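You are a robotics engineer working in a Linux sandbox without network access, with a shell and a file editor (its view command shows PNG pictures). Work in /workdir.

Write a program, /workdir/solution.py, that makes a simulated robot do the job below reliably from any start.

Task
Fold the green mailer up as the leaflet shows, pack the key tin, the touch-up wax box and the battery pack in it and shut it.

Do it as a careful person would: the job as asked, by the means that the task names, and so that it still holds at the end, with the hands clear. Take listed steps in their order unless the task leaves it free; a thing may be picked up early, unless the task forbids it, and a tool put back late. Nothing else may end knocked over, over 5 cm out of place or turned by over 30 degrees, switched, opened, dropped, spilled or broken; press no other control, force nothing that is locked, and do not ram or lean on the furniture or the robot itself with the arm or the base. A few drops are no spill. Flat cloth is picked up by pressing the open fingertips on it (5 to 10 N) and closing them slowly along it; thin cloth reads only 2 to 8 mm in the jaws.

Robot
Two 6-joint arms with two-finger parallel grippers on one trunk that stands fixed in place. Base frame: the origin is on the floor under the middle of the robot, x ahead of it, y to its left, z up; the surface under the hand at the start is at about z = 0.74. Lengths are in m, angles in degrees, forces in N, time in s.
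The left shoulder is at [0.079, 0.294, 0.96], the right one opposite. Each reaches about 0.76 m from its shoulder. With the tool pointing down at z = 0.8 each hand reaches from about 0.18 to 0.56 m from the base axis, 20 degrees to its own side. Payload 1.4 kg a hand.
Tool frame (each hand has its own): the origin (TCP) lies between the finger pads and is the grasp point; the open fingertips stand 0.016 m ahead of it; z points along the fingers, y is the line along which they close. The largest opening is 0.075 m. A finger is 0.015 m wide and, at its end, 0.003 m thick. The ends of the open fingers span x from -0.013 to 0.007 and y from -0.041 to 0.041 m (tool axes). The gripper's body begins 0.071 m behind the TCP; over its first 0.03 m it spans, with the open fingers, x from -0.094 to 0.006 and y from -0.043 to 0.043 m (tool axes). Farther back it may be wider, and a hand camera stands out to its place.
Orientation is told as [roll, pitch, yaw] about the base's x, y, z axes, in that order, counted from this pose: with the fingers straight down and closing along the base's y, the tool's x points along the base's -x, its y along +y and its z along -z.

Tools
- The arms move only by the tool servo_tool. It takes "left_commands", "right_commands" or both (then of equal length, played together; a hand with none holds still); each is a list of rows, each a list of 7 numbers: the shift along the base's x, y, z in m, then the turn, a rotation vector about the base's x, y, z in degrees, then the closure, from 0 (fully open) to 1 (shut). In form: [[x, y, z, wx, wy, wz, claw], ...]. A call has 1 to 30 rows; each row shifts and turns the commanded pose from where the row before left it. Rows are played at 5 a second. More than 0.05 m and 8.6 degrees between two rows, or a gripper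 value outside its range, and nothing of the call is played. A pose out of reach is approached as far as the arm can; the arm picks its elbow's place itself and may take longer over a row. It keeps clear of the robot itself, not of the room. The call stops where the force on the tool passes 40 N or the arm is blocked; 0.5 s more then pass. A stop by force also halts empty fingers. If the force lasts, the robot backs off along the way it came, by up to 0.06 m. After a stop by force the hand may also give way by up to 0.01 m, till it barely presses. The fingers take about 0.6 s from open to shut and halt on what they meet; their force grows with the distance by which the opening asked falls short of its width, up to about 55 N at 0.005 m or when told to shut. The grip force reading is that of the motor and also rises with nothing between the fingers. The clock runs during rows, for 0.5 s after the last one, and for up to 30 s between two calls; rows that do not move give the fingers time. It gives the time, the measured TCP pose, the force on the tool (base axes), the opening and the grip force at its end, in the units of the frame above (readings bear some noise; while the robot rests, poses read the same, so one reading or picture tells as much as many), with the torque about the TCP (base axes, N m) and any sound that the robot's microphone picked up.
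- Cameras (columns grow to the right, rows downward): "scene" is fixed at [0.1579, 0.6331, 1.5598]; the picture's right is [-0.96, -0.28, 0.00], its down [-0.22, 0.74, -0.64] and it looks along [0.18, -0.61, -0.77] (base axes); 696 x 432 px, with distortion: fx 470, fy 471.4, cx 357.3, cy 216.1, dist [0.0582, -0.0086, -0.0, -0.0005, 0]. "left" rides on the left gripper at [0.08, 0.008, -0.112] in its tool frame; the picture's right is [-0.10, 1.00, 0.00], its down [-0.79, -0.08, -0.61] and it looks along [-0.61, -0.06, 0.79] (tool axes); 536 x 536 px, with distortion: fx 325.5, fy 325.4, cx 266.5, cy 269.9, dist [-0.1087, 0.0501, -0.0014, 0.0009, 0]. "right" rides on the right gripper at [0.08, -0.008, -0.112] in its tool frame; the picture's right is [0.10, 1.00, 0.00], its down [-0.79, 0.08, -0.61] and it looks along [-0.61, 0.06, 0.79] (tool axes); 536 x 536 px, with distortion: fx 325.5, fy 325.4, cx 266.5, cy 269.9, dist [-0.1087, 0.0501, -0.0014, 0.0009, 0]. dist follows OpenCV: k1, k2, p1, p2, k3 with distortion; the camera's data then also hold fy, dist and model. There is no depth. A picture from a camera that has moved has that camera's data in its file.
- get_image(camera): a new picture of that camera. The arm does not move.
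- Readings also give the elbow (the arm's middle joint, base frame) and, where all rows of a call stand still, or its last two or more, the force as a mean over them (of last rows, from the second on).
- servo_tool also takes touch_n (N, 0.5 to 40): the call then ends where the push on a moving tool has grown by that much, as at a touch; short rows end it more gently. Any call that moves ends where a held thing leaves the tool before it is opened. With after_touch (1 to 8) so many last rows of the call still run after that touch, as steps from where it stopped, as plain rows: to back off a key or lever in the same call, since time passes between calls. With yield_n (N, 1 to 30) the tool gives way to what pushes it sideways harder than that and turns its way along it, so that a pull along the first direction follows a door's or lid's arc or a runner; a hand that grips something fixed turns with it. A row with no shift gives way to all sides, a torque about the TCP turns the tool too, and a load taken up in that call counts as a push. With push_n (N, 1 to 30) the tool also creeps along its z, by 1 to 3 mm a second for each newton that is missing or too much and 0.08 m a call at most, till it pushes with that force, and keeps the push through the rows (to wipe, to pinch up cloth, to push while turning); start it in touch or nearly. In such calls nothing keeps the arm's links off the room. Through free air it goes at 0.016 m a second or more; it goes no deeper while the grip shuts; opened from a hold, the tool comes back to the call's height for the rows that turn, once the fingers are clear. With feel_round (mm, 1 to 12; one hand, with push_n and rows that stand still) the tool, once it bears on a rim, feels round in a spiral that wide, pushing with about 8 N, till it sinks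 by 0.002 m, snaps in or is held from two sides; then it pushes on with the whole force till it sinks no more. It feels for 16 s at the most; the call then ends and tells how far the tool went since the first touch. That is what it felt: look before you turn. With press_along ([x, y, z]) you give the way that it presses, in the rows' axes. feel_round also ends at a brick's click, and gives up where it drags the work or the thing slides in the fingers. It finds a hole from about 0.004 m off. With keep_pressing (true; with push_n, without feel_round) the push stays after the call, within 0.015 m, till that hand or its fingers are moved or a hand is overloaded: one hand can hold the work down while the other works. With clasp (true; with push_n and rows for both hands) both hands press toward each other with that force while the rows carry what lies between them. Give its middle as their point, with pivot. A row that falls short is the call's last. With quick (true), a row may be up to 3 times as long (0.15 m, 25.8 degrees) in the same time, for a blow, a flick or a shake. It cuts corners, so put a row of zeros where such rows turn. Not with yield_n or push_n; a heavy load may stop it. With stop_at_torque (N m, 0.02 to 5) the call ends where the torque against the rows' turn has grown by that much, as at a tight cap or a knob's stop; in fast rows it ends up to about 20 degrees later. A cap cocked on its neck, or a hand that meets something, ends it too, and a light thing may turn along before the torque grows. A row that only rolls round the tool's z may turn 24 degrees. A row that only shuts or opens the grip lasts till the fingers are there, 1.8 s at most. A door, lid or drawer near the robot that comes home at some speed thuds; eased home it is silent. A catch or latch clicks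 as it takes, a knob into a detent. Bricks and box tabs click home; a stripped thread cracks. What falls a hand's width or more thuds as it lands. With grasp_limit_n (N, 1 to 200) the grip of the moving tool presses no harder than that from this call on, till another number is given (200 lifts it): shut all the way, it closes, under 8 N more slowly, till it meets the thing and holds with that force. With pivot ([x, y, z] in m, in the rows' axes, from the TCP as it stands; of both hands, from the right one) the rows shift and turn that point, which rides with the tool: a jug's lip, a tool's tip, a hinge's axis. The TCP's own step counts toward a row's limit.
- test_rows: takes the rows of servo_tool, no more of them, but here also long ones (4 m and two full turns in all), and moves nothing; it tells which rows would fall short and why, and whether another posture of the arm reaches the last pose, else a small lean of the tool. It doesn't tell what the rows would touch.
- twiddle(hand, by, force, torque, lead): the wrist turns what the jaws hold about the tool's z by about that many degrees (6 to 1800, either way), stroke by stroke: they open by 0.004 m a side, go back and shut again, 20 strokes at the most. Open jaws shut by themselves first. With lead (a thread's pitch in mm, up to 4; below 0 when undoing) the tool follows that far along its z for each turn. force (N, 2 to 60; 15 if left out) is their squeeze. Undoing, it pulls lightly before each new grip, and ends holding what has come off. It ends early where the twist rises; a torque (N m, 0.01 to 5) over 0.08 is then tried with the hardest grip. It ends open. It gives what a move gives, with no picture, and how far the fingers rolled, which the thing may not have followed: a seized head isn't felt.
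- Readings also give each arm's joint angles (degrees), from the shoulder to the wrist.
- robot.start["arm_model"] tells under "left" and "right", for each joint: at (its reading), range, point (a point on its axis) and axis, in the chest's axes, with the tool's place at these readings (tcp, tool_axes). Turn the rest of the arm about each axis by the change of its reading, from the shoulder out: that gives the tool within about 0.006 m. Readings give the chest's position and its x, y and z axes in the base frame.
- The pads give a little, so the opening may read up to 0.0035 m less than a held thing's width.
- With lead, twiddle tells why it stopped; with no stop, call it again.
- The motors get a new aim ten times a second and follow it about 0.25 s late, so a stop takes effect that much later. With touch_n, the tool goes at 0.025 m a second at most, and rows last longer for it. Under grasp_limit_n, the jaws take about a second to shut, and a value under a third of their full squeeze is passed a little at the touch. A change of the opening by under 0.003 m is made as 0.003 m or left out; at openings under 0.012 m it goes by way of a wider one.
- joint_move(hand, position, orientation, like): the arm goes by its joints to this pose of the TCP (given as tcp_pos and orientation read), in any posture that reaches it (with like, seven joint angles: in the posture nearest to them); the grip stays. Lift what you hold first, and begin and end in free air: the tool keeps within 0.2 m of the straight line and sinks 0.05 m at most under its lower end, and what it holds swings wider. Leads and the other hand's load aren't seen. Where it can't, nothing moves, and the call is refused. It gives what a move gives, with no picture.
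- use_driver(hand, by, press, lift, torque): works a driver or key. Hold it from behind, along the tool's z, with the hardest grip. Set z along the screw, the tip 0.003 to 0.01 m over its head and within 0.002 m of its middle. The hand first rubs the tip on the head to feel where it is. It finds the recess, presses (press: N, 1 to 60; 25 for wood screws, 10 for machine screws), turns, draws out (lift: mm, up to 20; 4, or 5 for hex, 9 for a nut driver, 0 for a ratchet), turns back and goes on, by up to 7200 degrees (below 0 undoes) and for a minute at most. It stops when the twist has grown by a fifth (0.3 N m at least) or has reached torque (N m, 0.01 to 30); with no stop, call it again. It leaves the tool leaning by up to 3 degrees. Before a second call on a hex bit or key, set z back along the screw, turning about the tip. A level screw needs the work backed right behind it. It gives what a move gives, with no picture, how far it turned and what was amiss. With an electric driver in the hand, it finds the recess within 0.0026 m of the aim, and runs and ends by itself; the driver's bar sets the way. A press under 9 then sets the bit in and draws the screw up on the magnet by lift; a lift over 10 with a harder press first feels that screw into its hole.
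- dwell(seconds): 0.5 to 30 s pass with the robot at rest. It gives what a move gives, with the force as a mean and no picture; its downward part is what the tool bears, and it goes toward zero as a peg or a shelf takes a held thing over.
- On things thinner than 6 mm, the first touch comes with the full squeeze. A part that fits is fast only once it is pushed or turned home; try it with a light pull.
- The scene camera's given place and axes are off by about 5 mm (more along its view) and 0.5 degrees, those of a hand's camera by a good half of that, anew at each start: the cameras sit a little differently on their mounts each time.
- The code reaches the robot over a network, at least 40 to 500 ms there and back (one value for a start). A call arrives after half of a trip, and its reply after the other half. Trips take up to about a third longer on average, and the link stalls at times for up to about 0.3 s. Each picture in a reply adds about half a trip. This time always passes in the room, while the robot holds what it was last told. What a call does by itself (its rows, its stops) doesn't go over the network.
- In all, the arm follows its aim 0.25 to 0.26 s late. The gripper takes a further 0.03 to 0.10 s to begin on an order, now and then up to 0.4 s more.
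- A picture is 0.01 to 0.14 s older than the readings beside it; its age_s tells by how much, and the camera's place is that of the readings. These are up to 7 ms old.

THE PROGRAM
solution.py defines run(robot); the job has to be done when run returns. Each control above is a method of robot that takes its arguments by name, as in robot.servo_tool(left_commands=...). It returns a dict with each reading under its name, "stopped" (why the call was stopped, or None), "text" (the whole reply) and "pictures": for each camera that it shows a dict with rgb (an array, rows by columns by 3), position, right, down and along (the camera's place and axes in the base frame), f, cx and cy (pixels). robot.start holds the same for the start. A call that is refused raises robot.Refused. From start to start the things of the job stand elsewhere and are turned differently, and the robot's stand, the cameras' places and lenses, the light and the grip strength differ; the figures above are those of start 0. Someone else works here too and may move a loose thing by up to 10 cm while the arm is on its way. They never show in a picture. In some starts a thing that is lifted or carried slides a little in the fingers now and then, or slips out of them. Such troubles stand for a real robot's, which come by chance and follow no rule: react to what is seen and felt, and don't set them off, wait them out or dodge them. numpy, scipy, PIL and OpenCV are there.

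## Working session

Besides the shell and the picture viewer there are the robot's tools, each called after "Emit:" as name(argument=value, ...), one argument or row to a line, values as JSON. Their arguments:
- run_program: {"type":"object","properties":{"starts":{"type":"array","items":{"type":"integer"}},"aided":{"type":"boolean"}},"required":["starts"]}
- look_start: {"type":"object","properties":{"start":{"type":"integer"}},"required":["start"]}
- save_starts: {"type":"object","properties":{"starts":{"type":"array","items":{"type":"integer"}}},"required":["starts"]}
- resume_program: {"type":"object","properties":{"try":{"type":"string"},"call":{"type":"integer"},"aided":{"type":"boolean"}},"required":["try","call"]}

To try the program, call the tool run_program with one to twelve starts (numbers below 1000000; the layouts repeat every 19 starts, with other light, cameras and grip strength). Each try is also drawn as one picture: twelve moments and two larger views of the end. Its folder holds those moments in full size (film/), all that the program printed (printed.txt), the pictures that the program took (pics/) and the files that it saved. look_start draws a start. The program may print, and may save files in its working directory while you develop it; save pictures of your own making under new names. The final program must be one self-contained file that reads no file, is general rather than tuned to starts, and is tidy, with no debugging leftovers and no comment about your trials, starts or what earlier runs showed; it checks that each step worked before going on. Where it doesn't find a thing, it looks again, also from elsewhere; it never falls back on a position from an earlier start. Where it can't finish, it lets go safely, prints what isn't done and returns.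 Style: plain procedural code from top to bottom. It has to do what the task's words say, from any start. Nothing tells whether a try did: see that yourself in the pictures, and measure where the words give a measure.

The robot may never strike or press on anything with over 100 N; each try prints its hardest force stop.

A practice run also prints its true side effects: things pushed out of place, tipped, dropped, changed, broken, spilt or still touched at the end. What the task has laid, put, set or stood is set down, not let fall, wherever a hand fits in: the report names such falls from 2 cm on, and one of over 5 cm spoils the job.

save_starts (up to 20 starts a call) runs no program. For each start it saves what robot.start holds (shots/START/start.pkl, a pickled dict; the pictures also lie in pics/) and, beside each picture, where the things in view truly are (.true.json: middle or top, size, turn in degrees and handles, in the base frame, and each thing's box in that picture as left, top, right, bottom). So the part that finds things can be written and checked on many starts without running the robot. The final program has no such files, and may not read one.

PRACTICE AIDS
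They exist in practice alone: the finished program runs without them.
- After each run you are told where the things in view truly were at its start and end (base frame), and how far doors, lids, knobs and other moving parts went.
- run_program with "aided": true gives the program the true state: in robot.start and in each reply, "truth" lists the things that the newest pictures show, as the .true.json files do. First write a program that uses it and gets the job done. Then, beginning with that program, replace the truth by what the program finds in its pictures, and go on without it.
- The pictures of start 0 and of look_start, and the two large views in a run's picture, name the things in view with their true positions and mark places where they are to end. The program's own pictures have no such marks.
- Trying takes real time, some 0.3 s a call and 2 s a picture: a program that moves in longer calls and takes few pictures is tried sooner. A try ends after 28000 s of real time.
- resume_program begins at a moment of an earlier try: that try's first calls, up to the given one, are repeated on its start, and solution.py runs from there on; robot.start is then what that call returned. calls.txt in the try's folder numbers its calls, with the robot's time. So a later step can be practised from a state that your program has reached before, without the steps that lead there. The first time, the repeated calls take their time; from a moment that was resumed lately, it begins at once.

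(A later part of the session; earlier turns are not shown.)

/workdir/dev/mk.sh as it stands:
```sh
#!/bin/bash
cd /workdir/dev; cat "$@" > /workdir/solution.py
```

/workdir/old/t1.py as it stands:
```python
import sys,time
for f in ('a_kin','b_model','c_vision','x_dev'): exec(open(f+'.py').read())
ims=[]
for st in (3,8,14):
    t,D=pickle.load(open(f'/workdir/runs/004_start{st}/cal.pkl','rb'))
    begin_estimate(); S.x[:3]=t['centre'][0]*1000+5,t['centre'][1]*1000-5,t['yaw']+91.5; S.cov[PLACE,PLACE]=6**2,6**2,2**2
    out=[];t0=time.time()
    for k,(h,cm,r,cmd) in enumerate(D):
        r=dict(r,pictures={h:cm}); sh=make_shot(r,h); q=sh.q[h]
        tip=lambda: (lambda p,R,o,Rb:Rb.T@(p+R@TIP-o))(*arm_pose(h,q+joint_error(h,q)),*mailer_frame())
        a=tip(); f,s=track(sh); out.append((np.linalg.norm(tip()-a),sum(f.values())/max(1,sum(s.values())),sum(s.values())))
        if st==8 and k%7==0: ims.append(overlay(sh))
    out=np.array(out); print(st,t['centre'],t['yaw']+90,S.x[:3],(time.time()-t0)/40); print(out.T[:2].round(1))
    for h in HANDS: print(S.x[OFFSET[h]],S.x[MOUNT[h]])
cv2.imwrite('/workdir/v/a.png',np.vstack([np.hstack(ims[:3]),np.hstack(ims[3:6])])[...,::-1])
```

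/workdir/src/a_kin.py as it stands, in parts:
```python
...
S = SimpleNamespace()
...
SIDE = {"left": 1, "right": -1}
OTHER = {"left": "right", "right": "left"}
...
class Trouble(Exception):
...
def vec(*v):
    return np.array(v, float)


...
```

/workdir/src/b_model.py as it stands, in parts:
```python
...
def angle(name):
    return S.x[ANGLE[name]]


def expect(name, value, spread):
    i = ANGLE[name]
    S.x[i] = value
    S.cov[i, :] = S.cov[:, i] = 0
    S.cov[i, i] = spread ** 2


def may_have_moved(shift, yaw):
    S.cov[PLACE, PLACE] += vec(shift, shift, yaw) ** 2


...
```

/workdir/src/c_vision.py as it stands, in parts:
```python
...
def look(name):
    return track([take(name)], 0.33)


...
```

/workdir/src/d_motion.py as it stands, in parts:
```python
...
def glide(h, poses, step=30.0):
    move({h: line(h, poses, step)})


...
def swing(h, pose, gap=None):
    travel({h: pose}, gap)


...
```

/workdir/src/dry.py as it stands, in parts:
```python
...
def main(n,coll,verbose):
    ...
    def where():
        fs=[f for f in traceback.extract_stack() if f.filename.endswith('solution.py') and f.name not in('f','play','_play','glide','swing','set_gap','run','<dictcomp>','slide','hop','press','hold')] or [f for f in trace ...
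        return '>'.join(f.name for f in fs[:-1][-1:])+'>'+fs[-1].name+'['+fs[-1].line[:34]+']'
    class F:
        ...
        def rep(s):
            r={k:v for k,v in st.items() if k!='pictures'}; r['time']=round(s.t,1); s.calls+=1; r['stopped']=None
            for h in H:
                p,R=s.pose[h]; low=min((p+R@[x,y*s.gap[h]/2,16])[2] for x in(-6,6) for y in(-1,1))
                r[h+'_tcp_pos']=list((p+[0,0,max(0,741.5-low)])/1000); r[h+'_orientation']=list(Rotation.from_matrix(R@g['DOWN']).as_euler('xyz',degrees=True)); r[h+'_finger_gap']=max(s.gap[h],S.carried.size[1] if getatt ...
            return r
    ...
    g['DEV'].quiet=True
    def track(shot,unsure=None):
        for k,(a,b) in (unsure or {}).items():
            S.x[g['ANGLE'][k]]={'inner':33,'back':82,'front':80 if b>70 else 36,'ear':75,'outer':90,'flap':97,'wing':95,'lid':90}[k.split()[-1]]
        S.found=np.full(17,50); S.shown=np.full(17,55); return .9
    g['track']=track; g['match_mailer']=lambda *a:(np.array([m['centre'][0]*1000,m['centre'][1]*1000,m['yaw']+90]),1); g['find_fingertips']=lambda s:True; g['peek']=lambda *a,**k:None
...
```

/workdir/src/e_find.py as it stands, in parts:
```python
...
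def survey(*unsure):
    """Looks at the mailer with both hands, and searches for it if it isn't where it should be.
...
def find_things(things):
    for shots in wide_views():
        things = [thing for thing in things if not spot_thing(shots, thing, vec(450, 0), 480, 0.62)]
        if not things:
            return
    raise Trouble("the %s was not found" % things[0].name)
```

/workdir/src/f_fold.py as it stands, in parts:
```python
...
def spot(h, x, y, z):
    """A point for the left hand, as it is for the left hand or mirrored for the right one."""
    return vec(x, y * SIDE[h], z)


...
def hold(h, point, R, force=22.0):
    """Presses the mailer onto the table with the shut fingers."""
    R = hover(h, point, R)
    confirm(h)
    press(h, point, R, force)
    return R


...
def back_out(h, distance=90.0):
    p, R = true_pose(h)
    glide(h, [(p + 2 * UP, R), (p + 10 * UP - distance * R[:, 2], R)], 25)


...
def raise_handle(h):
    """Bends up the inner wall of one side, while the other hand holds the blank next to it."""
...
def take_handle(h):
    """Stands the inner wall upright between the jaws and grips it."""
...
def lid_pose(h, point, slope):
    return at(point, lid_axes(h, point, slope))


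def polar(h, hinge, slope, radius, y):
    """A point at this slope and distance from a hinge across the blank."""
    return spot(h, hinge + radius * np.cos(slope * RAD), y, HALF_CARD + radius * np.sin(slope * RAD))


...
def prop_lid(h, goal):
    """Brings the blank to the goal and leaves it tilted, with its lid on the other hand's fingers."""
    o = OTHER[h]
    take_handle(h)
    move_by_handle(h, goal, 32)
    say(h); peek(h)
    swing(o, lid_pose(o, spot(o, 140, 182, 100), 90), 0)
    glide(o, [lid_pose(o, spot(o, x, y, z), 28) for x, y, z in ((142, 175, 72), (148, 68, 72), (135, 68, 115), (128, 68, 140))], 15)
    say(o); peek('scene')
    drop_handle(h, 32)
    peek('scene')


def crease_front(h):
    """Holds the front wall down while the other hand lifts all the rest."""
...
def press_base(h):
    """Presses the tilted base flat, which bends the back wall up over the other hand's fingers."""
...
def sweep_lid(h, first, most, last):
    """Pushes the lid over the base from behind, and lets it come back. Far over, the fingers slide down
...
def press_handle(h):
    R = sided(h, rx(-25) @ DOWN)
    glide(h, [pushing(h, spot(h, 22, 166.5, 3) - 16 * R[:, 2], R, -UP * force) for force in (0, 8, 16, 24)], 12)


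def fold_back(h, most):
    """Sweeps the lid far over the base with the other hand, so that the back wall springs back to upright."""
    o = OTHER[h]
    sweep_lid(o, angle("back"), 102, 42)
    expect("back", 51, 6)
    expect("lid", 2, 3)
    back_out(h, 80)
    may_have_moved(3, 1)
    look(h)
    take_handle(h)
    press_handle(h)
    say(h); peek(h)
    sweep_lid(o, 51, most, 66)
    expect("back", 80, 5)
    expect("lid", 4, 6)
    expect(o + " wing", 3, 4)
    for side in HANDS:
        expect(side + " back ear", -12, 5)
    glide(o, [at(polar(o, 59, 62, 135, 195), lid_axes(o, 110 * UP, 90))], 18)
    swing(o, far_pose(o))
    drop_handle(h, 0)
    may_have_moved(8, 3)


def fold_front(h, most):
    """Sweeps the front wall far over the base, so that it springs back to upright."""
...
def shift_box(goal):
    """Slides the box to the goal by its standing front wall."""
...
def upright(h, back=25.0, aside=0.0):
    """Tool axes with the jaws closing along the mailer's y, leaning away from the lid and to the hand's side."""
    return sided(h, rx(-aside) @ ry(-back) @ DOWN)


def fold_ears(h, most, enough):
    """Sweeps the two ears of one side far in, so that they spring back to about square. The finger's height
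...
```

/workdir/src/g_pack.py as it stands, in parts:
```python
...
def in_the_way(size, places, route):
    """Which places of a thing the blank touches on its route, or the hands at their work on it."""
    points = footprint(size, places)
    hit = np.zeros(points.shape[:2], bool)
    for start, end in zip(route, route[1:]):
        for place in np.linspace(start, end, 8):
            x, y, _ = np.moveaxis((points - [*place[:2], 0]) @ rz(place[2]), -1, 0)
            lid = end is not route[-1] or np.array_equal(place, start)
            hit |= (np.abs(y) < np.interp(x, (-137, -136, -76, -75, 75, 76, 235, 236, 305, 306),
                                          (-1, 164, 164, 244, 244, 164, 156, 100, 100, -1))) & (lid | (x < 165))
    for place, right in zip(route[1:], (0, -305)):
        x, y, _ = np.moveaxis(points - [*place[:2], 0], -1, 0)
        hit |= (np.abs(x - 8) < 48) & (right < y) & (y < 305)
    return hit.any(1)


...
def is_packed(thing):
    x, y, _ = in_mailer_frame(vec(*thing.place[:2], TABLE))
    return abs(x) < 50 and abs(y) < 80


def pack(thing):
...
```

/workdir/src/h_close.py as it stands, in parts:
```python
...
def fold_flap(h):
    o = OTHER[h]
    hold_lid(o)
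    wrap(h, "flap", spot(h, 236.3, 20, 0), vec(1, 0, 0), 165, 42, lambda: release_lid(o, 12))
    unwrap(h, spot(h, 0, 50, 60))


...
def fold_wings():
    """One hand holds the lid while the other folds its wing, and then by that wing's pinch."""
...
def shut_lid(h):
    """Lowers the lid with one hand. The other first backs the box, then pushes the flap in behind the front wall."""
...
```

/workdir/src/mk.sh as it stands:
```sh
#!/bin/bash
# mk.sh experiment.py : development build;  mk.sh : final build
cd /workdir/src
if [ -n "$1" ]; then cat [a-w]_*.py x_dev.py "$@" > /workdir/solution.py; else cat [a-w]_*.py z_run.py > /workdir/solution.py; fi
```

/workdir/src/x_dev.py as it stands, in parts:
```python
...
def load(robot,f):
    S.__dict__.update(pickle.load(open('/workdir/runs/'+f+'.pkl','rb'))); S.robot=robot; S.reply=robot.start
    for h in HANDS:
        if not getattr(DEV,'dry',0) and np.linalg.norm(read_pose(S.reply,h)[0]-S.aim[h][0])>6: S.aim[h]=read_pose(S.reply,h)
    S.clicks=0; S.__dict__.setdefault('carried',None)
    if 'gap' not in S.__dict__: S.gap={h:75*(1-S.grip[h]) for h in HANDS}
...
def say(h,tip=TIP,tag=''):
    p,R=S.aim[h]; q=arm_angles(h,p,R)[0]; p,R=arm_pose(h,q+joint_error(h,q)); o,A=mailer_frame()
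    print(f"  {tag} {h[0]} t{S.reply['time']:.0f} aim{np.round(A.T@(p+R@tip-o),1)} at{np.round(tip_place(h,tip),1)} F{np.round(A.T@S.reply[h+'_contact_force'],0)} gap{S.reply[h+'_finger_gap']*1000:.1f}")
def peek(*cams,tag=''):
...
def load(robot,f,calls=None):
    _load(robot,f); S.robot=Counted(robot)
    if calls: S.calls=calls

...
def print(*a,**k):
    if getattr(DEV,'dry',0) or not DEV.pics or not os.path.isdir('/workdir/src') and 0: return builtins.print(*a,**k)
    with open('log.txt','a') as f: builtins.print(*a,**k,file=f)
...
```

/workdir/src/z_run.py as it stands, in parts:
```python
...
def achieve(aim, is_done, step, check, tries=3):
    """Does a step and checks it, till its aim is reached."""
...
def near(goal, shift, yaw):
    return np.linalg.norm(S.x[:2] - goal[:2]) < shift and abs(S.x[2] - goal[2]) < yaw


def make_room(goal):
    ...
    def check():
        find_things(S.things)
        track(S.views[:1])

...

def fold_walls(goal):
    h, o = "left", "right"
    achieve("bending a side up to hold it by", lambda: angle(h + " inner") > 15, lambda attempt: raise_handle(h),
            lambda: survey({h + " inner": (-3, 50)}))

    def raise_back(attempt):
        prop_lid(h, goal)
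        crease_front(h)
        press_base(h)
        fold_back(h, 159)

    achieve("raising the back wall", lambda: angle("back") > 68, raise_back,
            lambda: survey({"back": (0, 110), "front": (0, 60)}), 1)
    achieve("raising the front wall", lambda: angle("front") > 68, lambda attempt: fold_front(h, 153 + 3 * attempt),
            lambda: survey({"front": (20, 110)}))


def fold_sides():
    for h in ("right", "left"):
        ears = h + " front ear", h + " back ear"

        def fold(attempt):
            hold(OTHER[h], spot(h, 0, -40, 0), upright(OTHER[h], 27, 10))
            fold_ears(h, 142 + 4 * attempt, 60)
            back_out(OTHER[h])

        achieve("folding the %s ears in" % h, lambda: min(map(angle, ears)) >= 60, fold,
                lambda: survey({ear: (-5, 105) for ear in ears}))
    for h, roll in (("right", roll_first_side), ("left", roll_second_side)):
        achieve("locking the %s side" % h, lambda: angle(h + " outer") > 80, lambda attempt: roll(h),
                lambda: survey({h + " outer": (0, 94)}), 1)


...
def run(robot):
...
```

```bash
cd /workdir; ls old old/src_059; cat src/t1.py src/t9.py; for r in 045 048 050 051 052; do echo == $r; head -c 1500 runs/${r}_start3/printed.txt; done | cut -c1-160; ls runs/052_start3 | grep -v "^o0"
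```

```text
old:
a_kin.py
b_model.py
c_vision.py
d_motion.py
dry.py
dry_hooks.py
e1.py
e10.py
e2.py
e3.py
e4.py
e5.py
e6.py
e7.py
e8.py
e9.py
e_find.py
f_fold.py
g_pack.py
geo.py
h_close.py
src_059
t1.py
t2.py
t3.py
t4.py
t5.py
t6.py
t7.py
t8.py
t9.py
x_dev.py

old/src_059:
a_kin.py
b_model.py
c_vision.py
d_motion.py
dry.py
dry_hooks.py
e9.py
e_find.py
f_fold.py
g_pack.py
geo.py
h_close.py
t1.py
t9.py
x_dev.py
z_run.py
def run(robot):
    begin(robot)
    find_mailer(vec(370,0,0),vec(230,260,180))
    goal=vec(float(os.environ.get('XW',390)),float(os.environ.get('YW',30)),0); S.x[:3]=goal
    h=os.environ.get('HH','right'); o=OTHER[h]
    rest(*HANDS)
    raise_handle(h); back_out(o); rest(o)
    prop_lid(h,goal); crease_front(h); press_base(h); fold_back(h,159); fold_front(o,153); survey()
    for h in HANDS:
        hold(OTHER[h],spot(h,0,-40,0),upright(OTHER[h],27,10)); fold_ears(h); back_out(OTHER[h]); survey()
    h,o='right','left'
    hold(o, spot(o,0,40,0), upright(o,25,5),22); reach_under(h,178); raise_side(h); back_out(o,100); press_ear(o,'front'); let_go(o); press_ear(o,'back'); lock_side(h)
    let_go(o,36,70); let_go(h,36,70); survey()
    swing(h,side_grip(h,above=90),40); take_side(h)
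    glide(h,[side_grip(h,t) for t in (5,10,15,20)],10); reach_under(o,168)
    glide(h,[side_grip(h,t) for t in (15,10,5,0)]+[side_grip(h,0,12)],10); raise_side(o); lock_side(o)
    let_go(o,36,70); let_go(h,36,70); survey()
    fold_flap('left'); survey()
    hold_lid('right'); fold_wing('left'); release_lid('right',40); fold_wing('right')
    for h in HANDS: unwrap(h,spot(h,0,110,20))
    survey(); shut_lid('left'); survey()
from geo import *
import pickle
for run,lo,hi in (('050',-8,None),('051',0,None),('052',0,None)):
    L=pickle.load(open(f'/workdir/runs/{run}_start3/log.pkl','rb'))
    for aim,r in L[lo:hi]:
        p,R=read_pose(r,'right'); print(run,r['time'],(p-aim['right'][0]).round(0),turn_of(R@aim['right'][1].T).round(1),np.round(r['right_contact_force']),r['right_finger_gap'],[k[:50] for k in r if not k.startswith(('left','right','chest','time','stopped'))])
== 045
   r t195 aim[-34.8 -66.2 -17.5] at[ -7.  -46.4   0.4] F[-2. -2. 28.] gap0.0
   l t202 aim[-35.5 134.3  39.3] at[-38.5 136.4  36.4] F[-4.  1. -1.] gap0.0
  TRUE  back=75 front=88 Lbe=-10 Lfe=40 Rbe=-10 Rfe=-28 Rinn=33 x=367 y=18 yaw=5
   l t205 aim[-16.7  98.7  44.7] at[-14.8 101.1  43.7] F[-3.  3.  1.] gap0.0
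  TRUE  front=81 Lfe=91 Lwin=2
   l t207 aim[-41.9  60.2  35.6] at[-38.4  60.   37.7] F[-3.  2.  3.] gap0.0
  TRUE  front=79 Lfe=145
  TRUE  Lfe=75
   l t218 aim[ 29.8 131.5  31.3] at[ 32.7 133.4  31.5] F[ 5.  1. -2.] gap0.0
  TRUE  back=92 Lbe=39
   l t220 aim[20.4 94.9 44.1] at[20.2 97.2 41.2] F[-0.  1. -3.] gap0.0
  TRUE  back=77 Lbe=92
   l t222 aim[42.5 56.4 45.4] at[42.1 57.  45.2] F[-3.  3.  2.] gap0.0
  TRUE  back=64 Lbe=141
  TRUE  Lbe=73
  TRUE set 
SAVED left 137
   l t239 aim[-30.7  69.3 -15.9] at[-7.3 46.3  1.1] F[-3.  1. 26.] gap0.0
   r t247 aim[ -35.2 -135.6   38.8] at[ -40.  -138.6   38. ] F[-5.  0.  1.] gap0.0
  TRUE  front=84 Rfe=32
   r t249 aim[-17.5 -99.6  43.8] at[ -19.  -102.7   44.5] F[-0. -2.  1.] gap0.0
  TRUE  Rfe=85
   r t251 aim[-43.3 -60.2  34.9] at[-42.7 -61.1  38.1] F[ 2. -1.  2.] gap0.0
  TRUE  front=75 Rfe=150
  TRUE  Rfe=78
   r t262 aim[  29.8 -130.9   31.3] at[  33.2 -135.3   29.3] F[ 6. -1. -4.] gap0.0
  TRUE  back=79 Rbe=45
   r t264 aim[ 19.5 -95.2  43.2] at[ 18.9 -97.6  41.8] F[ 1. -1. -3.] gap0.0
  TRUE  back=78 Rbe=91
   r t267 aim[ 42.8 -57.1  45.2] at[ 40.4 -59.1  45.2] F[-4. -3.  2.] gap0.0
  TRUE  back=65 Rbe=137
  TRUE  R== 048
ht_contact_force: [-0.9, 3.2, 0.6]
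right_mean force: [0.36, 1.45, 1.33]
right_ft_torque: [-0.68, 0.04, 0.0]
right_finger_gap: 0.0081
right_grasp_force: 57.8
right_joint angles: [38.4, 28.6, 0.0, 118.4, 10.1, 101.1, 31.2]
right_elbow: [0.175, -0.209, 1.1919]
right joints allow a turn about the tool's z of: [80.0, -70.0]
chest position: [-0.0, 0.0, 0.9599]
chest axes: [[1.0, 0.0, 0.0], [0.0, 1.0, 0.0], [0.0, 0.0, 1.0]]
   r t348 aim[  5.6 -84.4  25.4] at[  5.4 -87.4  24.9] F[-1.  3.  1.] gap8.1
  TRUE  front=84 Lbe=87 Lfe=74 Lwin=2 Rbe=90 Rfe=90 Rinn=123 Rout=90 Rtop=57 x=371 y=25 yaw=6
SAVED r4 212
  TRUE  back=87 Lbe=73 Lfe=72 x=374
  TRUE  front=81 Rbe=77 Rfe=80 Rinn=76 Rout=51 Rtop=31 x=355 yaw=1
  TRUE set 
SAVED r5 219
== 050
   r t351 aim[ -80.4 -121.    46.9] at[-40.1 -96.1  68.2] F[ 3.  6. 22.] gap9.6
 !! 352.4 None {'heard': 'click, click'}
   r t352 aim[ -68.3 -114.    44.9] at[-41.4 -95.1  65.1] F[-0. -0. 30.] gap10.2
  TRUE  back=88 Lbe=84 Lfe=73 Lwin=2 Rbe=90 Rfe=90 Rinn=98 Rout=90 Rtop=83 x=374 y=22 yaw=9
[] time: 352.4
left_tcp_pos: [0.3654, 0.1264, 0.7754]
left_orientation: [1.0, -38.7, 4.0]
left_contact_force: [-1.6, 1.1, 18.8]
left_ft_torque: [0.14, 0.25, -0.33]
left_finger_gap: 0.0025
left_grasp_forc
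SAVED r5 214
  TRUE  front=84
== 051
  TRUE set back=88 front=88 Lbe=73 Lfe=72 Rbe=90 Rfe=90 Rinn=90 Rout=90 Rtop=89 x=375 y=12 yaw=7
 #1 s t360 37/89 d[ 7.2 -4.   3.2] box[374.   5.   7.] T[375 12 7] 
 #2 r t360 59/96 d[-0.8  1.8 -1.3] box[374.   5.   7.] T[375 12 7] 
SAVED s0 221
   r t365 aim[  5. -95.  26.] at[  4.8 -96.9  28.1] F[0. 1. 2.] gap8.7
   r t367 aim[   5.  -104.2   26. ] at[   5.3 -105.9   27.9] F[0. 1. 3.] gap8.7
  TRUE  x=377 y=4 tilt=19
   l t373 aim[ 24. 168.  11.] at[ 22.  167.9  10.7] F[1. 1. 2.] gap0.0
   r t375 aim[ -13.8 -102.4   14.3] at[  6.4 -88.8  26. ] F[ 1. -0. 16.] gap9.0
   l t375 aim[ 24. 168.  11.] at[ 22.6 169.3   9.5] F[-0. -0.  1.] gap0.0
  TRUE  Linn=13 Lout=17 Ltop=24 y=20 tilt=4
SAVED s1 229
   l t381 aim[24.  77.8 54.5] at[28.1 76.1 58.8] F[-1.  3.  2.] gap49.0
  TRUE  Lbe=90 Lfe=90 Linn=11 Lwin=2 Lout=90 Ltop=93 x=379 y=18 tilt=1
SAVED s2 231
   l t384 aim[24.  92.5 26. ] at[30.6 90.7 32.6] F[-6.  4.  8.] gap21.1
  TRUE  Linn=70
   l t386 aim[24.  92.5 26. ] at[30.8 90.9 32.7] F[-4.  3.  8.] gap20.8
  TRUE  Linn=72 Ltop=90
   l t388 aim[-39.   95.5  66. ] at[-31.8  90.7  73.5] F[-3.  1. 10.] gap21.7
  TRUE  Linn=83 Ltop=84
   l t390 aim[-49.6 105.2  56.4] at[-32.6  92.3  70.2] F[-4.  2. 26.] gap21.4
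  TRUE  
   l t391 aim[-57.4 112.4  50.2] at[-35.3  95.7  66.7] F[-2. -2. 27.] gap21.4
  TRUE  
 !! 393.0 stopped in row 2 (left hand): the force on the tool passed its limit a {}
   l t393 aim[-29.8  91.3  72.1] at[-29.8  91.3  72.1] F[-4.  1. 16.] gap21.4
  TRUE  x=381
SAV== 052
   l t386 aim[24. 93. 28.] at[28.6 89.8 31.4] F[ 1. -1.  5.] gap22.0
  TRUE  back=86 Lbe=89 Lfe=89 Linn=71 Lwin=2 Lout=89 Ltop=92 Rbe=90 Rfe=90 Rinn=92 Rout=90 Rtop=89 x=379 y=17 yaw=8
   l t388 aim[24. 93. 28.] at[29.  91.9 32.1] F[0. 2. 2.] gap8.4
  TRUE  Linn=110 Ltop=70 y=15
 !! 390.6 None {'heard': 'click, click'}
   l t391 aim[-39.   95.5  66. ] at[-34.6  93.4  72.3] F[-5.  2. 17.] gap9.3
  TRUE  back=89 Linn=98 Ltop=82
SAVED s3 239
  TRUE set x=394 y=25
 #1 s t398 13/85 d[17.9 10.3  3.3] box[392.  16.  10.] T[394 25 7] 
SAVED s4 244
calls.txt
film
film.png
log.pkl
pics
printed.txt
s3.pkl
s4.pkl
solution.py
```

```bash
cd /workdir; python3 - <<'EOF'
import json,cv2,numpy as np
ims=[]
for n in range(19):
    T={}
    for c in ['scene','left','right']:
        for t in json.load(open(f'shots/{n}/pics/000_{c}.true.json'))['things']: T[t['name']]=t
    if n==3: print([k for k in T if 'mailer' not in k])
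    print(n,*[(k[:7],np.round(np.array(t['centre'])*1000).astype(int).tolist(),round(t['yaw'])) for k,t in T.items() if 'mailer' not in k and 'goal' not in k])
    im=cv2.resize(cv2.imread(f'shots/{n}/pics/000_scene.png'),(348,216),interpolation=cv2.INTER_AREA); cv2.putText(im,str(n),(4,18),0,.6,(0,255,255),2); ims.append(im)
ims.append(ims[0]*0)
cv2.imwrite('v/a.png',np.vstack([np.hstack(ims[i:i+4]) for i in range(0,20,4)]))
EOF
```

```text
0 ('key tin', [465, 377, 748], -8) ('touch-u', [475, -162, 748], -1) ('battery', [265, -217, 749], 80)
1 ('key tin', [563, 252, 748], -163) ('touch-u', [633, -272, 748], -86) ('battery', [559, -300, 749], 115)
2 ('key tin', [283, 321, 748], 159) ('touch-u', [518, -183, 748], 160) ('battery', [311, -276, 749], 158)
['key tin', 'touch-up wax box', 'battery pack']
3 ('key tin', [537, 262, 748], -125) ('touch-u', [478, -200, 748], 99) ('battery', [559, -153, 749], -157)
4 ('key tin', [389, 256, 748], -6) ('touch-u', [561, -239, 748], -22) ('battery', [558, -108, 749], 126)
5 ('key tin', [561, 175, 748], -81) ('touch-u', [254, -253, 748], 150) ('battery', [581, -269, 749], -49)
6 ('key tin', [649, 240, 748], -57) ('touch-u', [601, -185, 748], -5) ('battery', [487, -248, 749], 87)
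7 ('key tin', [444, 263, 748], -27) ('touch-u', [458, -329, 748], -148) ('battery', [281, -386, 749], 176)
8 ('key tin', [437, 300, 748], 98) ('touch-u', [473, -161, 748], 15) ('battery', [489, -242, 749], 154)
9 ('key tin', [607, 198, 748], -10) ('touch-u', [598, -312, 748], -135) ('battery', [377, -333, 749], -64)
10 ('key tin', [493, 276, 748], 50) ('touch-u', [393, -243, 748], -107) ('battery', [555, -208, 749], 45)
11 ('key tin', [530, 272, 748], 130) ('touch-u', [592, -139, 748], 19) ('battery', [508, -135, 749], 75)
12 ('key tin', [425, 297, 748], 59) ('touch-u', [636, -228, 748], 6) ('battery', [340, -290, 749], -138)
13 ('key tin', [701, 202, 748], -72) ('touch-u', [633, -235, 748], 163) ('battery', [516, -231, 749], 73)
14 ('key tin', [619, 364, 748], -122) ('touch-u', [583, -169, 748], 126) ('battery', [332, -146, 749], -42)
15 ('key tin', [575, 237, 748], 2) ('touch-u', [560, -241, 748], 52) ('battery', [501, -328, 749], 19)
16 ('key tin', [462, 174, 748], 67) ('touch-u', [586, -296, 748], 82) ('battery', [458, -311, 749], -120)
17 ('key tin', [507, 244, 748], 173) ('touch-u', [524, -217, 748], -100) ('battery', [334, -269, 749], -168)
18 ('key tin', [507, 317, 748], -162) ('touch-u', [470, -107, 748], 175) ('battery', [427, -229, 749], -115)
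```

View /workdir/v/a.png

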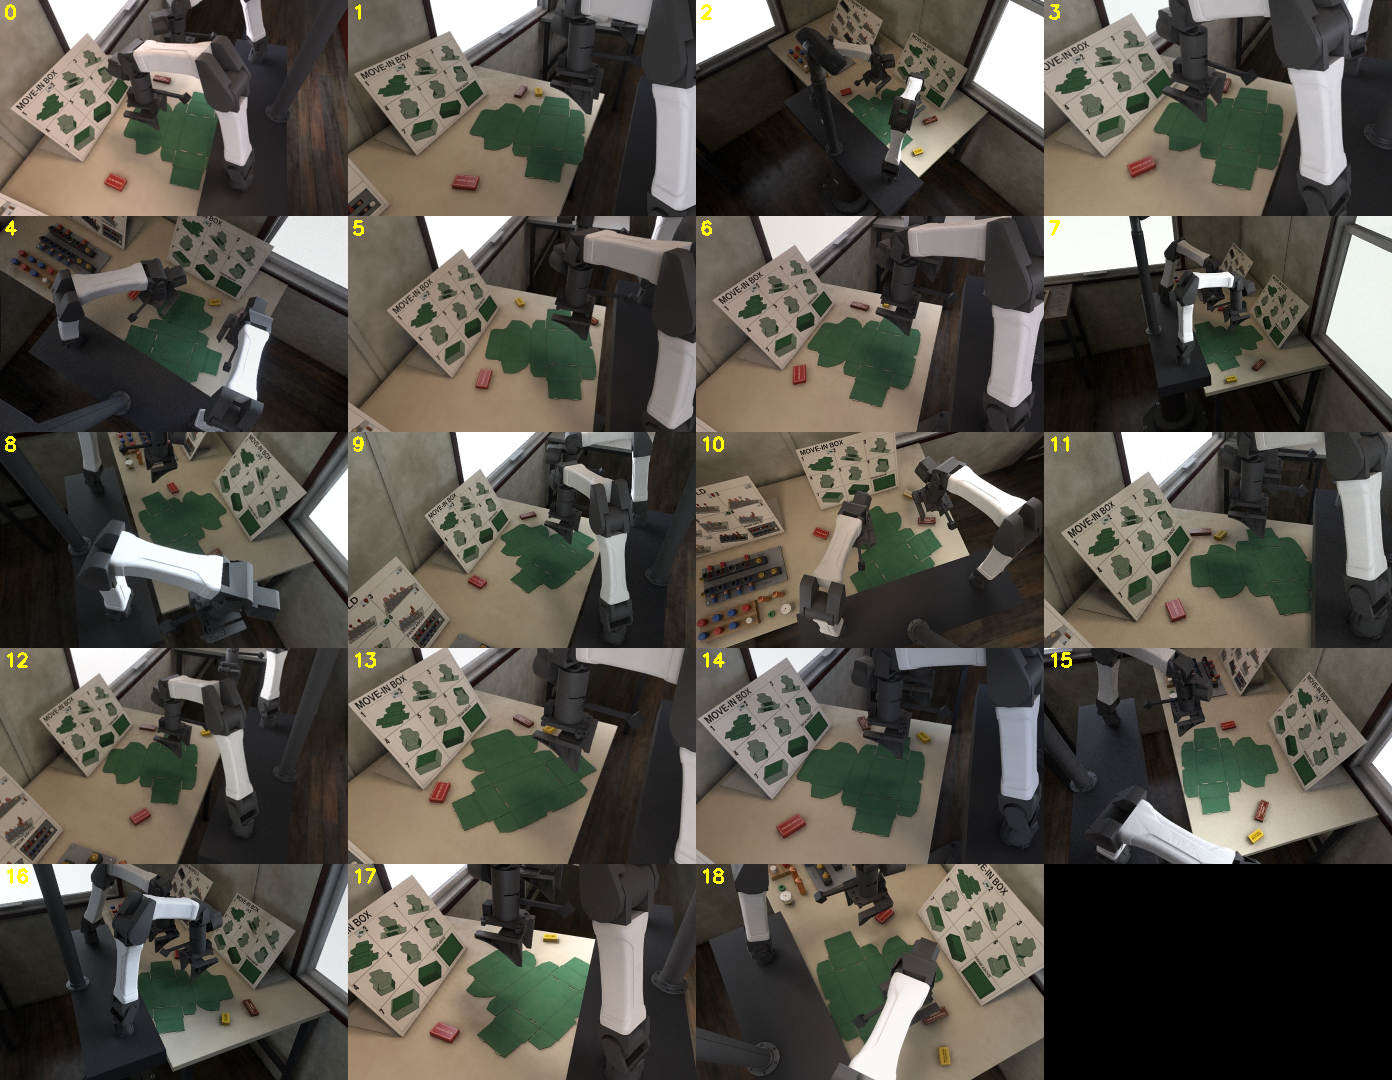

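```bash
cd /workdir; ls v runs/003_start3 runs/003_start3/pics runs/002_start3/pics | head -70
```

```text
runs/002_start3/pics:
000_left.json
000_left.png
000_right.json
000_right.png
000_scene.json
000_scene.png
003_left.json
003_left.png
005_left.json
005_left.png
008_left.json
008_left.png
010_left.json
010_left.png
012_left.json
012_left.png
013_scene.json
013_scene.png
015_right.json
015_right.png
016_scene.json
016_scene.png

runs/003_start3:
calls.txt
film
film.png
pics
printed.txt
solution.py

runs/003_start3/pics:
000_left.json
000_left.png
000_right.json
000_right.png
000_scene.json
000_scene.png
003_left.json
003_left.png
006_left.json
006_left.png
008_left.json
008_left.png
010_left.json
010_left.png
014_right.json
014_right.png
017_right.json
017_right.png
019_right.json
019_right.png
022_right.json
022_right.png
025_right.json
025_right.png
026_scene.json
026_scene.png

v:
a.png
all.png
leaf.png
s0.png
```

View /workdir/v/leaf.png

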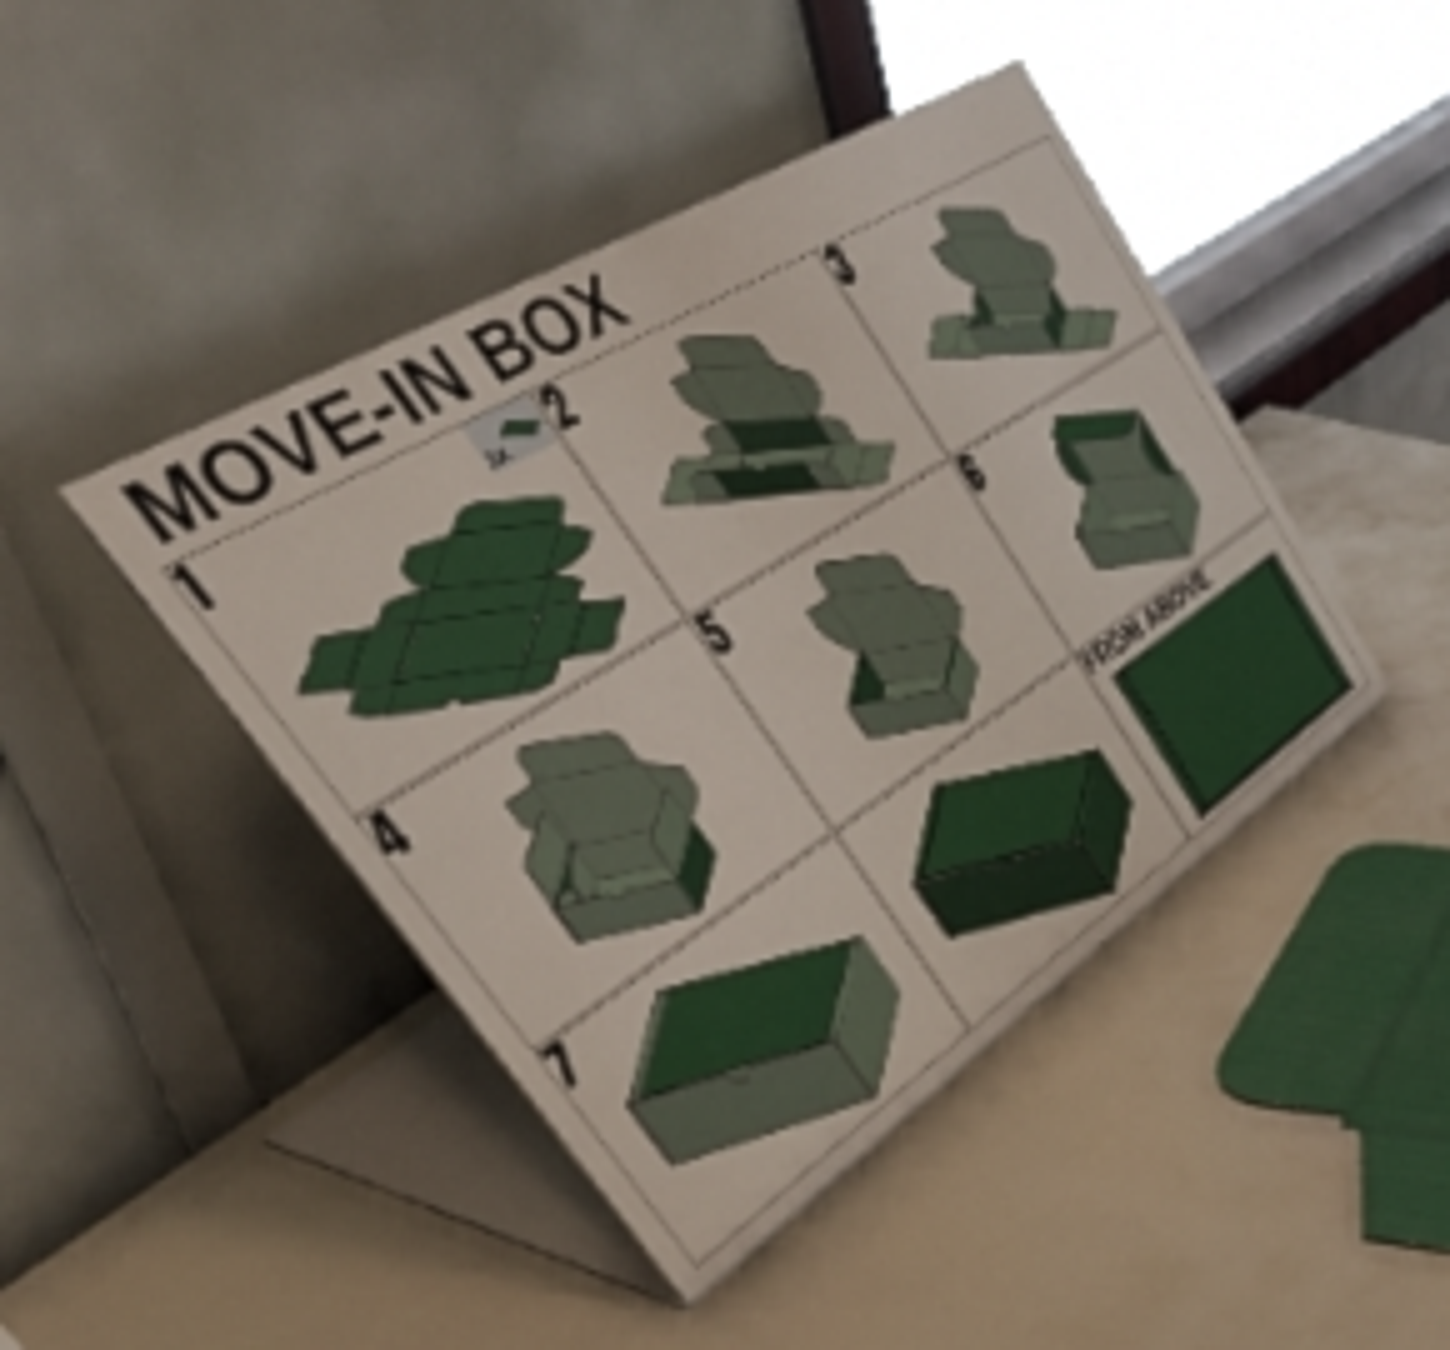

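```bash
cd /workdir/src; python3 - <<'EOF'
def sub(f,a,b):
    s=open(f).read(); assert s.count(a)==1,(f,a,s.count(a)); open(f,'w').write(s.replace(a,b))
s=open('z_run.py').read(); a=s.index('def fold_walls'); b=s.index('def run(')
s=s[:a]+'''def square_box(goal, shift=16, yaw=6):
    achieve("squaring the box up", lambda: near(goal, shift, yaw), lambda attempt: shift_box(goal), survey)


def fold_walls(goal):
    achieve("bending the right side up to hold it by", lambda: angle("right inner") > 15,
            lambda attempt: raise_handle("right"), lambda: survey("right inner"))
    achieve("raising the back wall", lambda: angle("back") > 64, lambda attempt: fold_back("right", goal, 159 + 2 * attempt),
            lambda: survey("back", "front"))
    achieve("raising the front wall", lambda: angle("front") > 68, lambda attempt: fold_front("left", 153 + 3 * attempt),
            lambda: survey("front"))


def fold_sides(goal):
    for h in ("right", "left"):
        ears = h + " front ear", h + " back ear"

        def fold(attempt):
            square_box(goal)
            hold(OTHER[h], spot(h, 0, -40, 0), upright(OTHER[h], 27, 10))
            fold_ears(h, 142 + 4 * attempt, 60)
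            back_out(OTHER[h])

        achieve("folding the %s ears in" % h, lambda: min(map(angle, ears)) >= 60, fold, lambda: survey(*ears))
    for h, roll_side in (("right", roll_first_side), ("left", roll_second_side)):
        def roll(attempt):
            square_box(goal)
            roll_side(h)

        achieve("locking the %s side" % h, lambda: angle(h + " outer") > 80, roll, lambda: survey(h + " outer"), 1)


def pack_things():
    find_things(S.things)
    for thing in S.things:
        achieve("packing the " + thing.name, lambda: is_packed(thing), lambda attempt: pack(thing),
                lambda: is_packed(thing) or find_things([thing]), 4)
    survey()


def shut_box():
    goal, wings = vec(380, 8, 0), ("left wing", "right wing")
    square_box(goal, 15, 5)
    achieve("folding the flap", lambda: angle("flap") > 75, lambda attempt: fold_flap("left"), lambda: survey("flap"))
    achieve("folding the wings", lambda: min(map(angle, wings)) > 80, lambda attempt: fold_wings(), lambda: survey(*wings), 1)
    achieve("shutting the lid", lambda: angle("lid") > 84, lambda attempt: shut_lid("left"), lambda: survey("lid"), 1)


'''+s[b:]
s=s.replace('fold_sides()\n        pack','fold_sides(goal)\n        pack')
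open('z_run.py','w').write(s)
sub('g_pack.py','''    for place, right in zip(route[1:], (0, -305)):
        x, y, _ = np.moveaxis(points - [*place[:2], 0], -1, 0)
        hit |= (np.abs(x - 8) < 48) & (right < y) & (y < 305)''','''    for place, left, width in zip(route[1:], (0, 305), (38, 48)):
        x, y, _ = np.moveaxis(points - [*place[:2], 0], -1, 0)
        hit |= (np.abs(x - 12) < width) & (-305 < y) & (y < left)''')
s=open('f_fold.py').read(); a=s.index('def fold_back('); b=s.index('    expect("back", 80, 5)')
s=s[:a]+'''def start_back(h, goal):
    """Bends the back wall half way up, and leaves the other hand's fingers behind the lid."""
    prop_lid(h, goal + [10, 6 * SIDE[h], 3 * SIDE[h]])
    crease_front(h)
    press_base(h)
    sweep_lid(OTHER[h], angle("back"), 102, 42)
    expect("back", 51, 6)
    expect("lid", 2, 3)
    back_out(h, 80)
    may_have_moved(3, 1)
    look(h)


def fold_back(h, goal, most):
    """Sweeps the lid far over the base with the other hand, so that the back wall springs back to upright."""
    o = OTHER[h]
    if angle("back") < 38:
        start_back(h, goal)
    else:
        behind = max(angle("back") - 20, 27)
        swing(o, lid_pose(o, polar(o, 59, behind, 135, 195), 90), 0)
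        glide(o, [lid_pose(o, polar(o, 59, behind, 135, 60), behind)], 18)
    take_handle(h)
    press_handle(h)
    say(h); peek(h)
    sweep_lid(o, min(angle("back"), 60), most, 66)
'''+s[b:]
open('f_fold.py','w').write(s)
sub('f_fold.py','''    say(h); peek(h)
    swing(o, lid_pose(o, spot(o, 140''','''    say(h); peek(h)
    if S.reply[h + "_finger_gap"] < 0.001:
        raise Trouble("the side wall is not held")
    swing(o, lid_pose(o, spot(o, 140''')
sub('dry.py','''    def track(shot,unsure=None):
        for k,(a,b) in (unsure or {}).items():
            S.x[g['ANGLE'][k]]={'inner':33,'back':82,'front':80 if b>70 else 36,'ear':75,'outer':90,'flap':97,'wing':95,'lid':90}[k.split()[-1]]
        S.found''','''    def track(shot,enough):
        if S.cov[g['ANGLE']['lid'],g['ANGLE']['lid']]>900: S.x[g['ANGLE']['lid']]=90
        if S.cov[g['ANGLE']['front'],g['ANGLE']['front']]>900 and g['angle']('front')>60: S.x[:3]+=eval(os.environ.get('OFF','-25,-10,-12'))
        S.cov=np.eye(61)*.1
        S.found''')
sub('dry.py','r[h+\'_finger_gap\']=max(s.gap[h],','r[h+\'_finger_gap\']=max(s.gap[h],2.5,')
sub('dry.py',"'f','play','_play',","'f','play','_play','move','push','travel',")
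EOF
./mk.sh z_run.py; time python3 dry.py all 2>&1 | grep -v "^   " | cut -c1-200 | tr '\n' ';' | sed 's/;\([0-9]* \)/\n\1/g; s/DRY //g; s/\.//g; s/  */ /g'
```

```text
0 TypeError("main<locals>track() missing 1 required positional argument: 'enough'") [('run', 1911), ('make_room', 1849), ('check', 1847)] track(Sviews[:1])
1 TypeError("main<locals>track() missing 1 required positional argument: 'enough'") [('run', 1911), ('make_room', 1849), ('check', 1847)] track(Sviews[:1])
2 TypeError("main<locals>track() missing 1 required positional argument: 'enough'") [('run', 1911), ('make_room', 1849), ('check', 1847)] track(Sviews[:1])
3 TypeError("main<locals>track() missing 1 required positional argument: 'enough'") [('run', 1911), ('make_room', 1849), ('check', 1847)] track(Sviews[:1])
4 TypeError("main<locals>track() missing 1 required positional argument: 'enough'") [('run', 1911), ('make_room', 1849), ('check', 1847)] track(Sviews[:1])
5 TypeError("main<locals>track() missing 1 required positional argument: 'enough'") [('run', 1911), ('make_room', 1849), ('check', 1847)] track(Sviews[:1])
6 TypeError("main<locals>track() missing 1 required positional argument: 'enough'") [('run', 1911), ('make_room', 1849), ('check', 1847)] track(Sviews[:1])
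7 TypeError("main<locals>track() missing 1 required positional argument: 'enough'") [('run', 1911), ('make_room', 1849), ('check', 1847)] track(Sviews[:1])
8 TypeError("main<locals>track() missing 1 required positional argument: 'enough'") [('run', 1911), ('make_room', 1849), ('check', 1847)] track(Sviews[:1])
9 TypeError("main<locals>track() missing 1 required positional argument: 'enough'") [('run', 1911), ('make_room', 1849), ('check', 1847)] track(Sviews[:1])
10 TypeError("main<locals>track() missing 1 required positional argument: 'enough'") [('run', 1911), ('make_room', 1849), ('check', 1847)] track(Sviews[:1])
11 TypeError("main<locals>track() missing 1 required positional argument: 'enough'") [('run', 1911), ('make_room', 1849), ('check', 1847)] track(Sviews[:1])
12 TypeError("main<locals>track() missing 1 required positional argument: 'enough'") [('run', 1911), ('make_room', 1849), ('check', 1847)] track(Sviews[:1])
13 TypeError("main<locals>track() missing 1 required positional argument: 'enough'") [('run', 1911), ('make_room', 1849), ('check', 1847)] track(Sviews[:1])
14 TypeError("main<locals>track() missing 1 required positional argument: 'enough'") [('run', 1911), ('make_room', 1849), ('check', 1847)] track(Sviews[:1])
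15 TypeError("main<locals>track() missing 1 required positional argument: 'enough'") [('run', 1911), ('make_room', 1849), ('check', 1847)] track(Sviews[:1])
16 TypeError("main<locals>track() missing 1 required positional argument: 'enough'") [('run', 1911), ('make_room', 1849), ('check', 1847)] track(Sviews[:1])
17 TypeError("main<locals>track() missing 1 required positional argument: 'enough'") [('run', 1911), ('make_room', 1849), ('check', 1847)] track(Sviews[:1])
18 TypeError("main<locals>track() missing 1 required positional argument: 'enough'") [('run', 1911), ('make_room', 1849), ('check', 1847)] track(Sviews[:1]);
real	0m18.239s
user	0m17.752s
sys	0m0.326s
```

```bash
cd /workdir/src; sed -i 's/track(S.views\[:1\])/track(S.views[:1], 0.45)/' z_run.py; cat > dall.sh <<'EOF'
#!/bin/bash
( python3 dry.py 0,1,2,3,4,5,6,7,8,9 "$@" > /tmp/d1.txt 2>&1 & python3 dry.py 10,11,12,13,14,15,16,17,18 "$@" > /tmp/d2.txt 2>&1; wait )
cat /tmp/d1.txt /tmp/d2.txt | grep -v "^   " | cut -c1-200 | tr '\n' ';' | sed 's/;\([0-9][0-9]* \)/\n\1/g; s/DRY //g; s/\.//g; s/  */ /g; s/\[ /[/g; s/ dry ok//g; s/aside //g' | cut -c1-260; echo
EOF
chmod +x dall.sh; ./mk.sh z_run.py; time ./dall.sh; cat /tmp/d1.txt /tmp/d2.txt | grep "^   " | sort | uniq -c | sort -rn | head -20 | cut -c1-150
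```

```text
0 146 72;tou [475 -162 -1] [500 -215 0];bat [265 -217 80] [500 -155 0];raising the back wall: a place is out of the left hand's reach;raising the back wall: a place is out of the left hand's reach;raising the back wall: a place is out of the left hand's reach;
1 134 64;bat [559 -300 115] [570 -265 0];raising the back wall: a place is out of the left hand's reach;raising the back wall: a place is out of the left hand's reach;raising the back wall: a place is out of the left hand's reach;Not done: raising the back wal
2 114 57;bat [311 -276 158] [480 -269 0];raising the back wall: a place is out of the left hand's reach;raising the back wall: a place is out of the left hand's reach;raising the back wall: a place is out of the left hand's reach;Not done: raising the back wal
3 134 64;tou [478 -200 99] [510 -225 0];raising the back wall: a place is out of the left hand's reach;raising the back wall: a place is out of the left hand's reach;raising the back wall: a place is out of the left hand's reach;Not done: raising the back wall
4 148 72;key [389 256 -6] [530 245 0];bat [558 -108 126] [590 -185 0];raising the back wall: a place is out of the left hand's reach;raising the back wall: a place is out of the left hand's reach;raising the back wall: a place is out of the left hand's reach;N
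5 150 72;key [561 175 -81] [560 225 0];tou [254 -253 150] [480 -305 0];raising the back wall: a place is out of the left hand's reach;raising the back wall: a place is out of the left hand's reach;raising the back wall: a place is out of the left hand's reach;
6 101 48;raising the back wall: a place is out of the left hand's reach;raising the back wall: a place is out of the left hand's reach;raising the back wall: a place is out of the left hand's reach;Not done: raising the back wall, and what comes after it
7 133 64;key [444 263 -27] [510 265 0];raising the back wall: a place is out of the left hand's reach;raising the back wall: a place is out of the left hand's reach;raising the back wall: a place is out of the left hand's reach;Not done: raising the back wall,
8 147 72;key [437 300 98] [510 295 0];tou [473 -161 15] [520 -165 0];raising the back wall: a place is out of the left hand's reach;raising the back wall: a place is out of the left hand's reach;raising the back wall: a place is out of the left hand's reach;No
9 118 55;raising the back wall: a place is out of the left hand's reach;raising the back wall: a place is out of the left hand's reach;raising the back wall: a place is out of the left hand's reach;Not done: raising the back wall, and what comes after it
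10 147 72;key [493 276 50] [490 285 0];tou [393 -243 -107] [500 -285 0];raising the back wall: a place is out of the left hand's reach;raising the back wall: a place is out of the left hand's reach;raising the back wall: a place is out of the left hand's reach
11 147 72;tou [592 -139 19] [580 -185 0];bat [508 -135 75] [500 -185 0];raising the back wall: a place is out of the left hand's reach;raising the back wall: a place is out of the left hand's reach;raising the back wall: a place is out of the left hand's reach
12 147 72;key [425 297 59] [500 295 0];bat [340 -290 -138] [360 -305 0];raising the back wall: a place is out of the left hand's reach;raising the back wall: a place is out of the left hand's reach;raising the back wall: a place is out of the left hand's reach
13 118 55;raising the back wall: a place is out of the left hand's reach;raising the back wall: a place is out of the left hand's reach;raising the back wall: a place is out of the left hand's reach;Not done: raising the back wall, and what comes after it
14 133 64;bat [332 -146 -42] [520 -195 0];raising the back wall: a place is out of the left hand's reach;raising the back wall: a place is out of the left hand's reach;raising the back wall: a place is out of the left hand's reach;Not done: raising the back wa
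15 118 55;raising the back wall: a place is out of the left hand's reach;raising the back wall: a place is out of the left hand's reach;raising the back wall: a place is out of the left hand's reach;Not done: raising the back wall, and what comes after it
16 136 64;key [462 174 67] [510 225 0];raising the back wall: a place is out of the left hand's reach;raising the back wall: a place is out of the left hand's reach;raising the back wall: a place is out of the left hand's reach;Not done: raising the back wall,
17 130 64;bat [334 -269 -168] [360 -285 0];raising the back wall: a place is out of the left hand's reach;raising the back wall: a place is out of the left hand's reach;raising the back wall: a place is out of the left hand's reach;Not done: raising the back w
18 145 72;tou [470 -107 175] [510 -155 0];bat [427 -229 -115] [480 -225 0];raising the back wall: a place is out of the left hand's reach;raising the back wall: a place is out of the left hand's reach;raising the back wall: a place is out of the left hand's re

real	0m17.797s
user	0m33.926s
sys	0m0.460s
```

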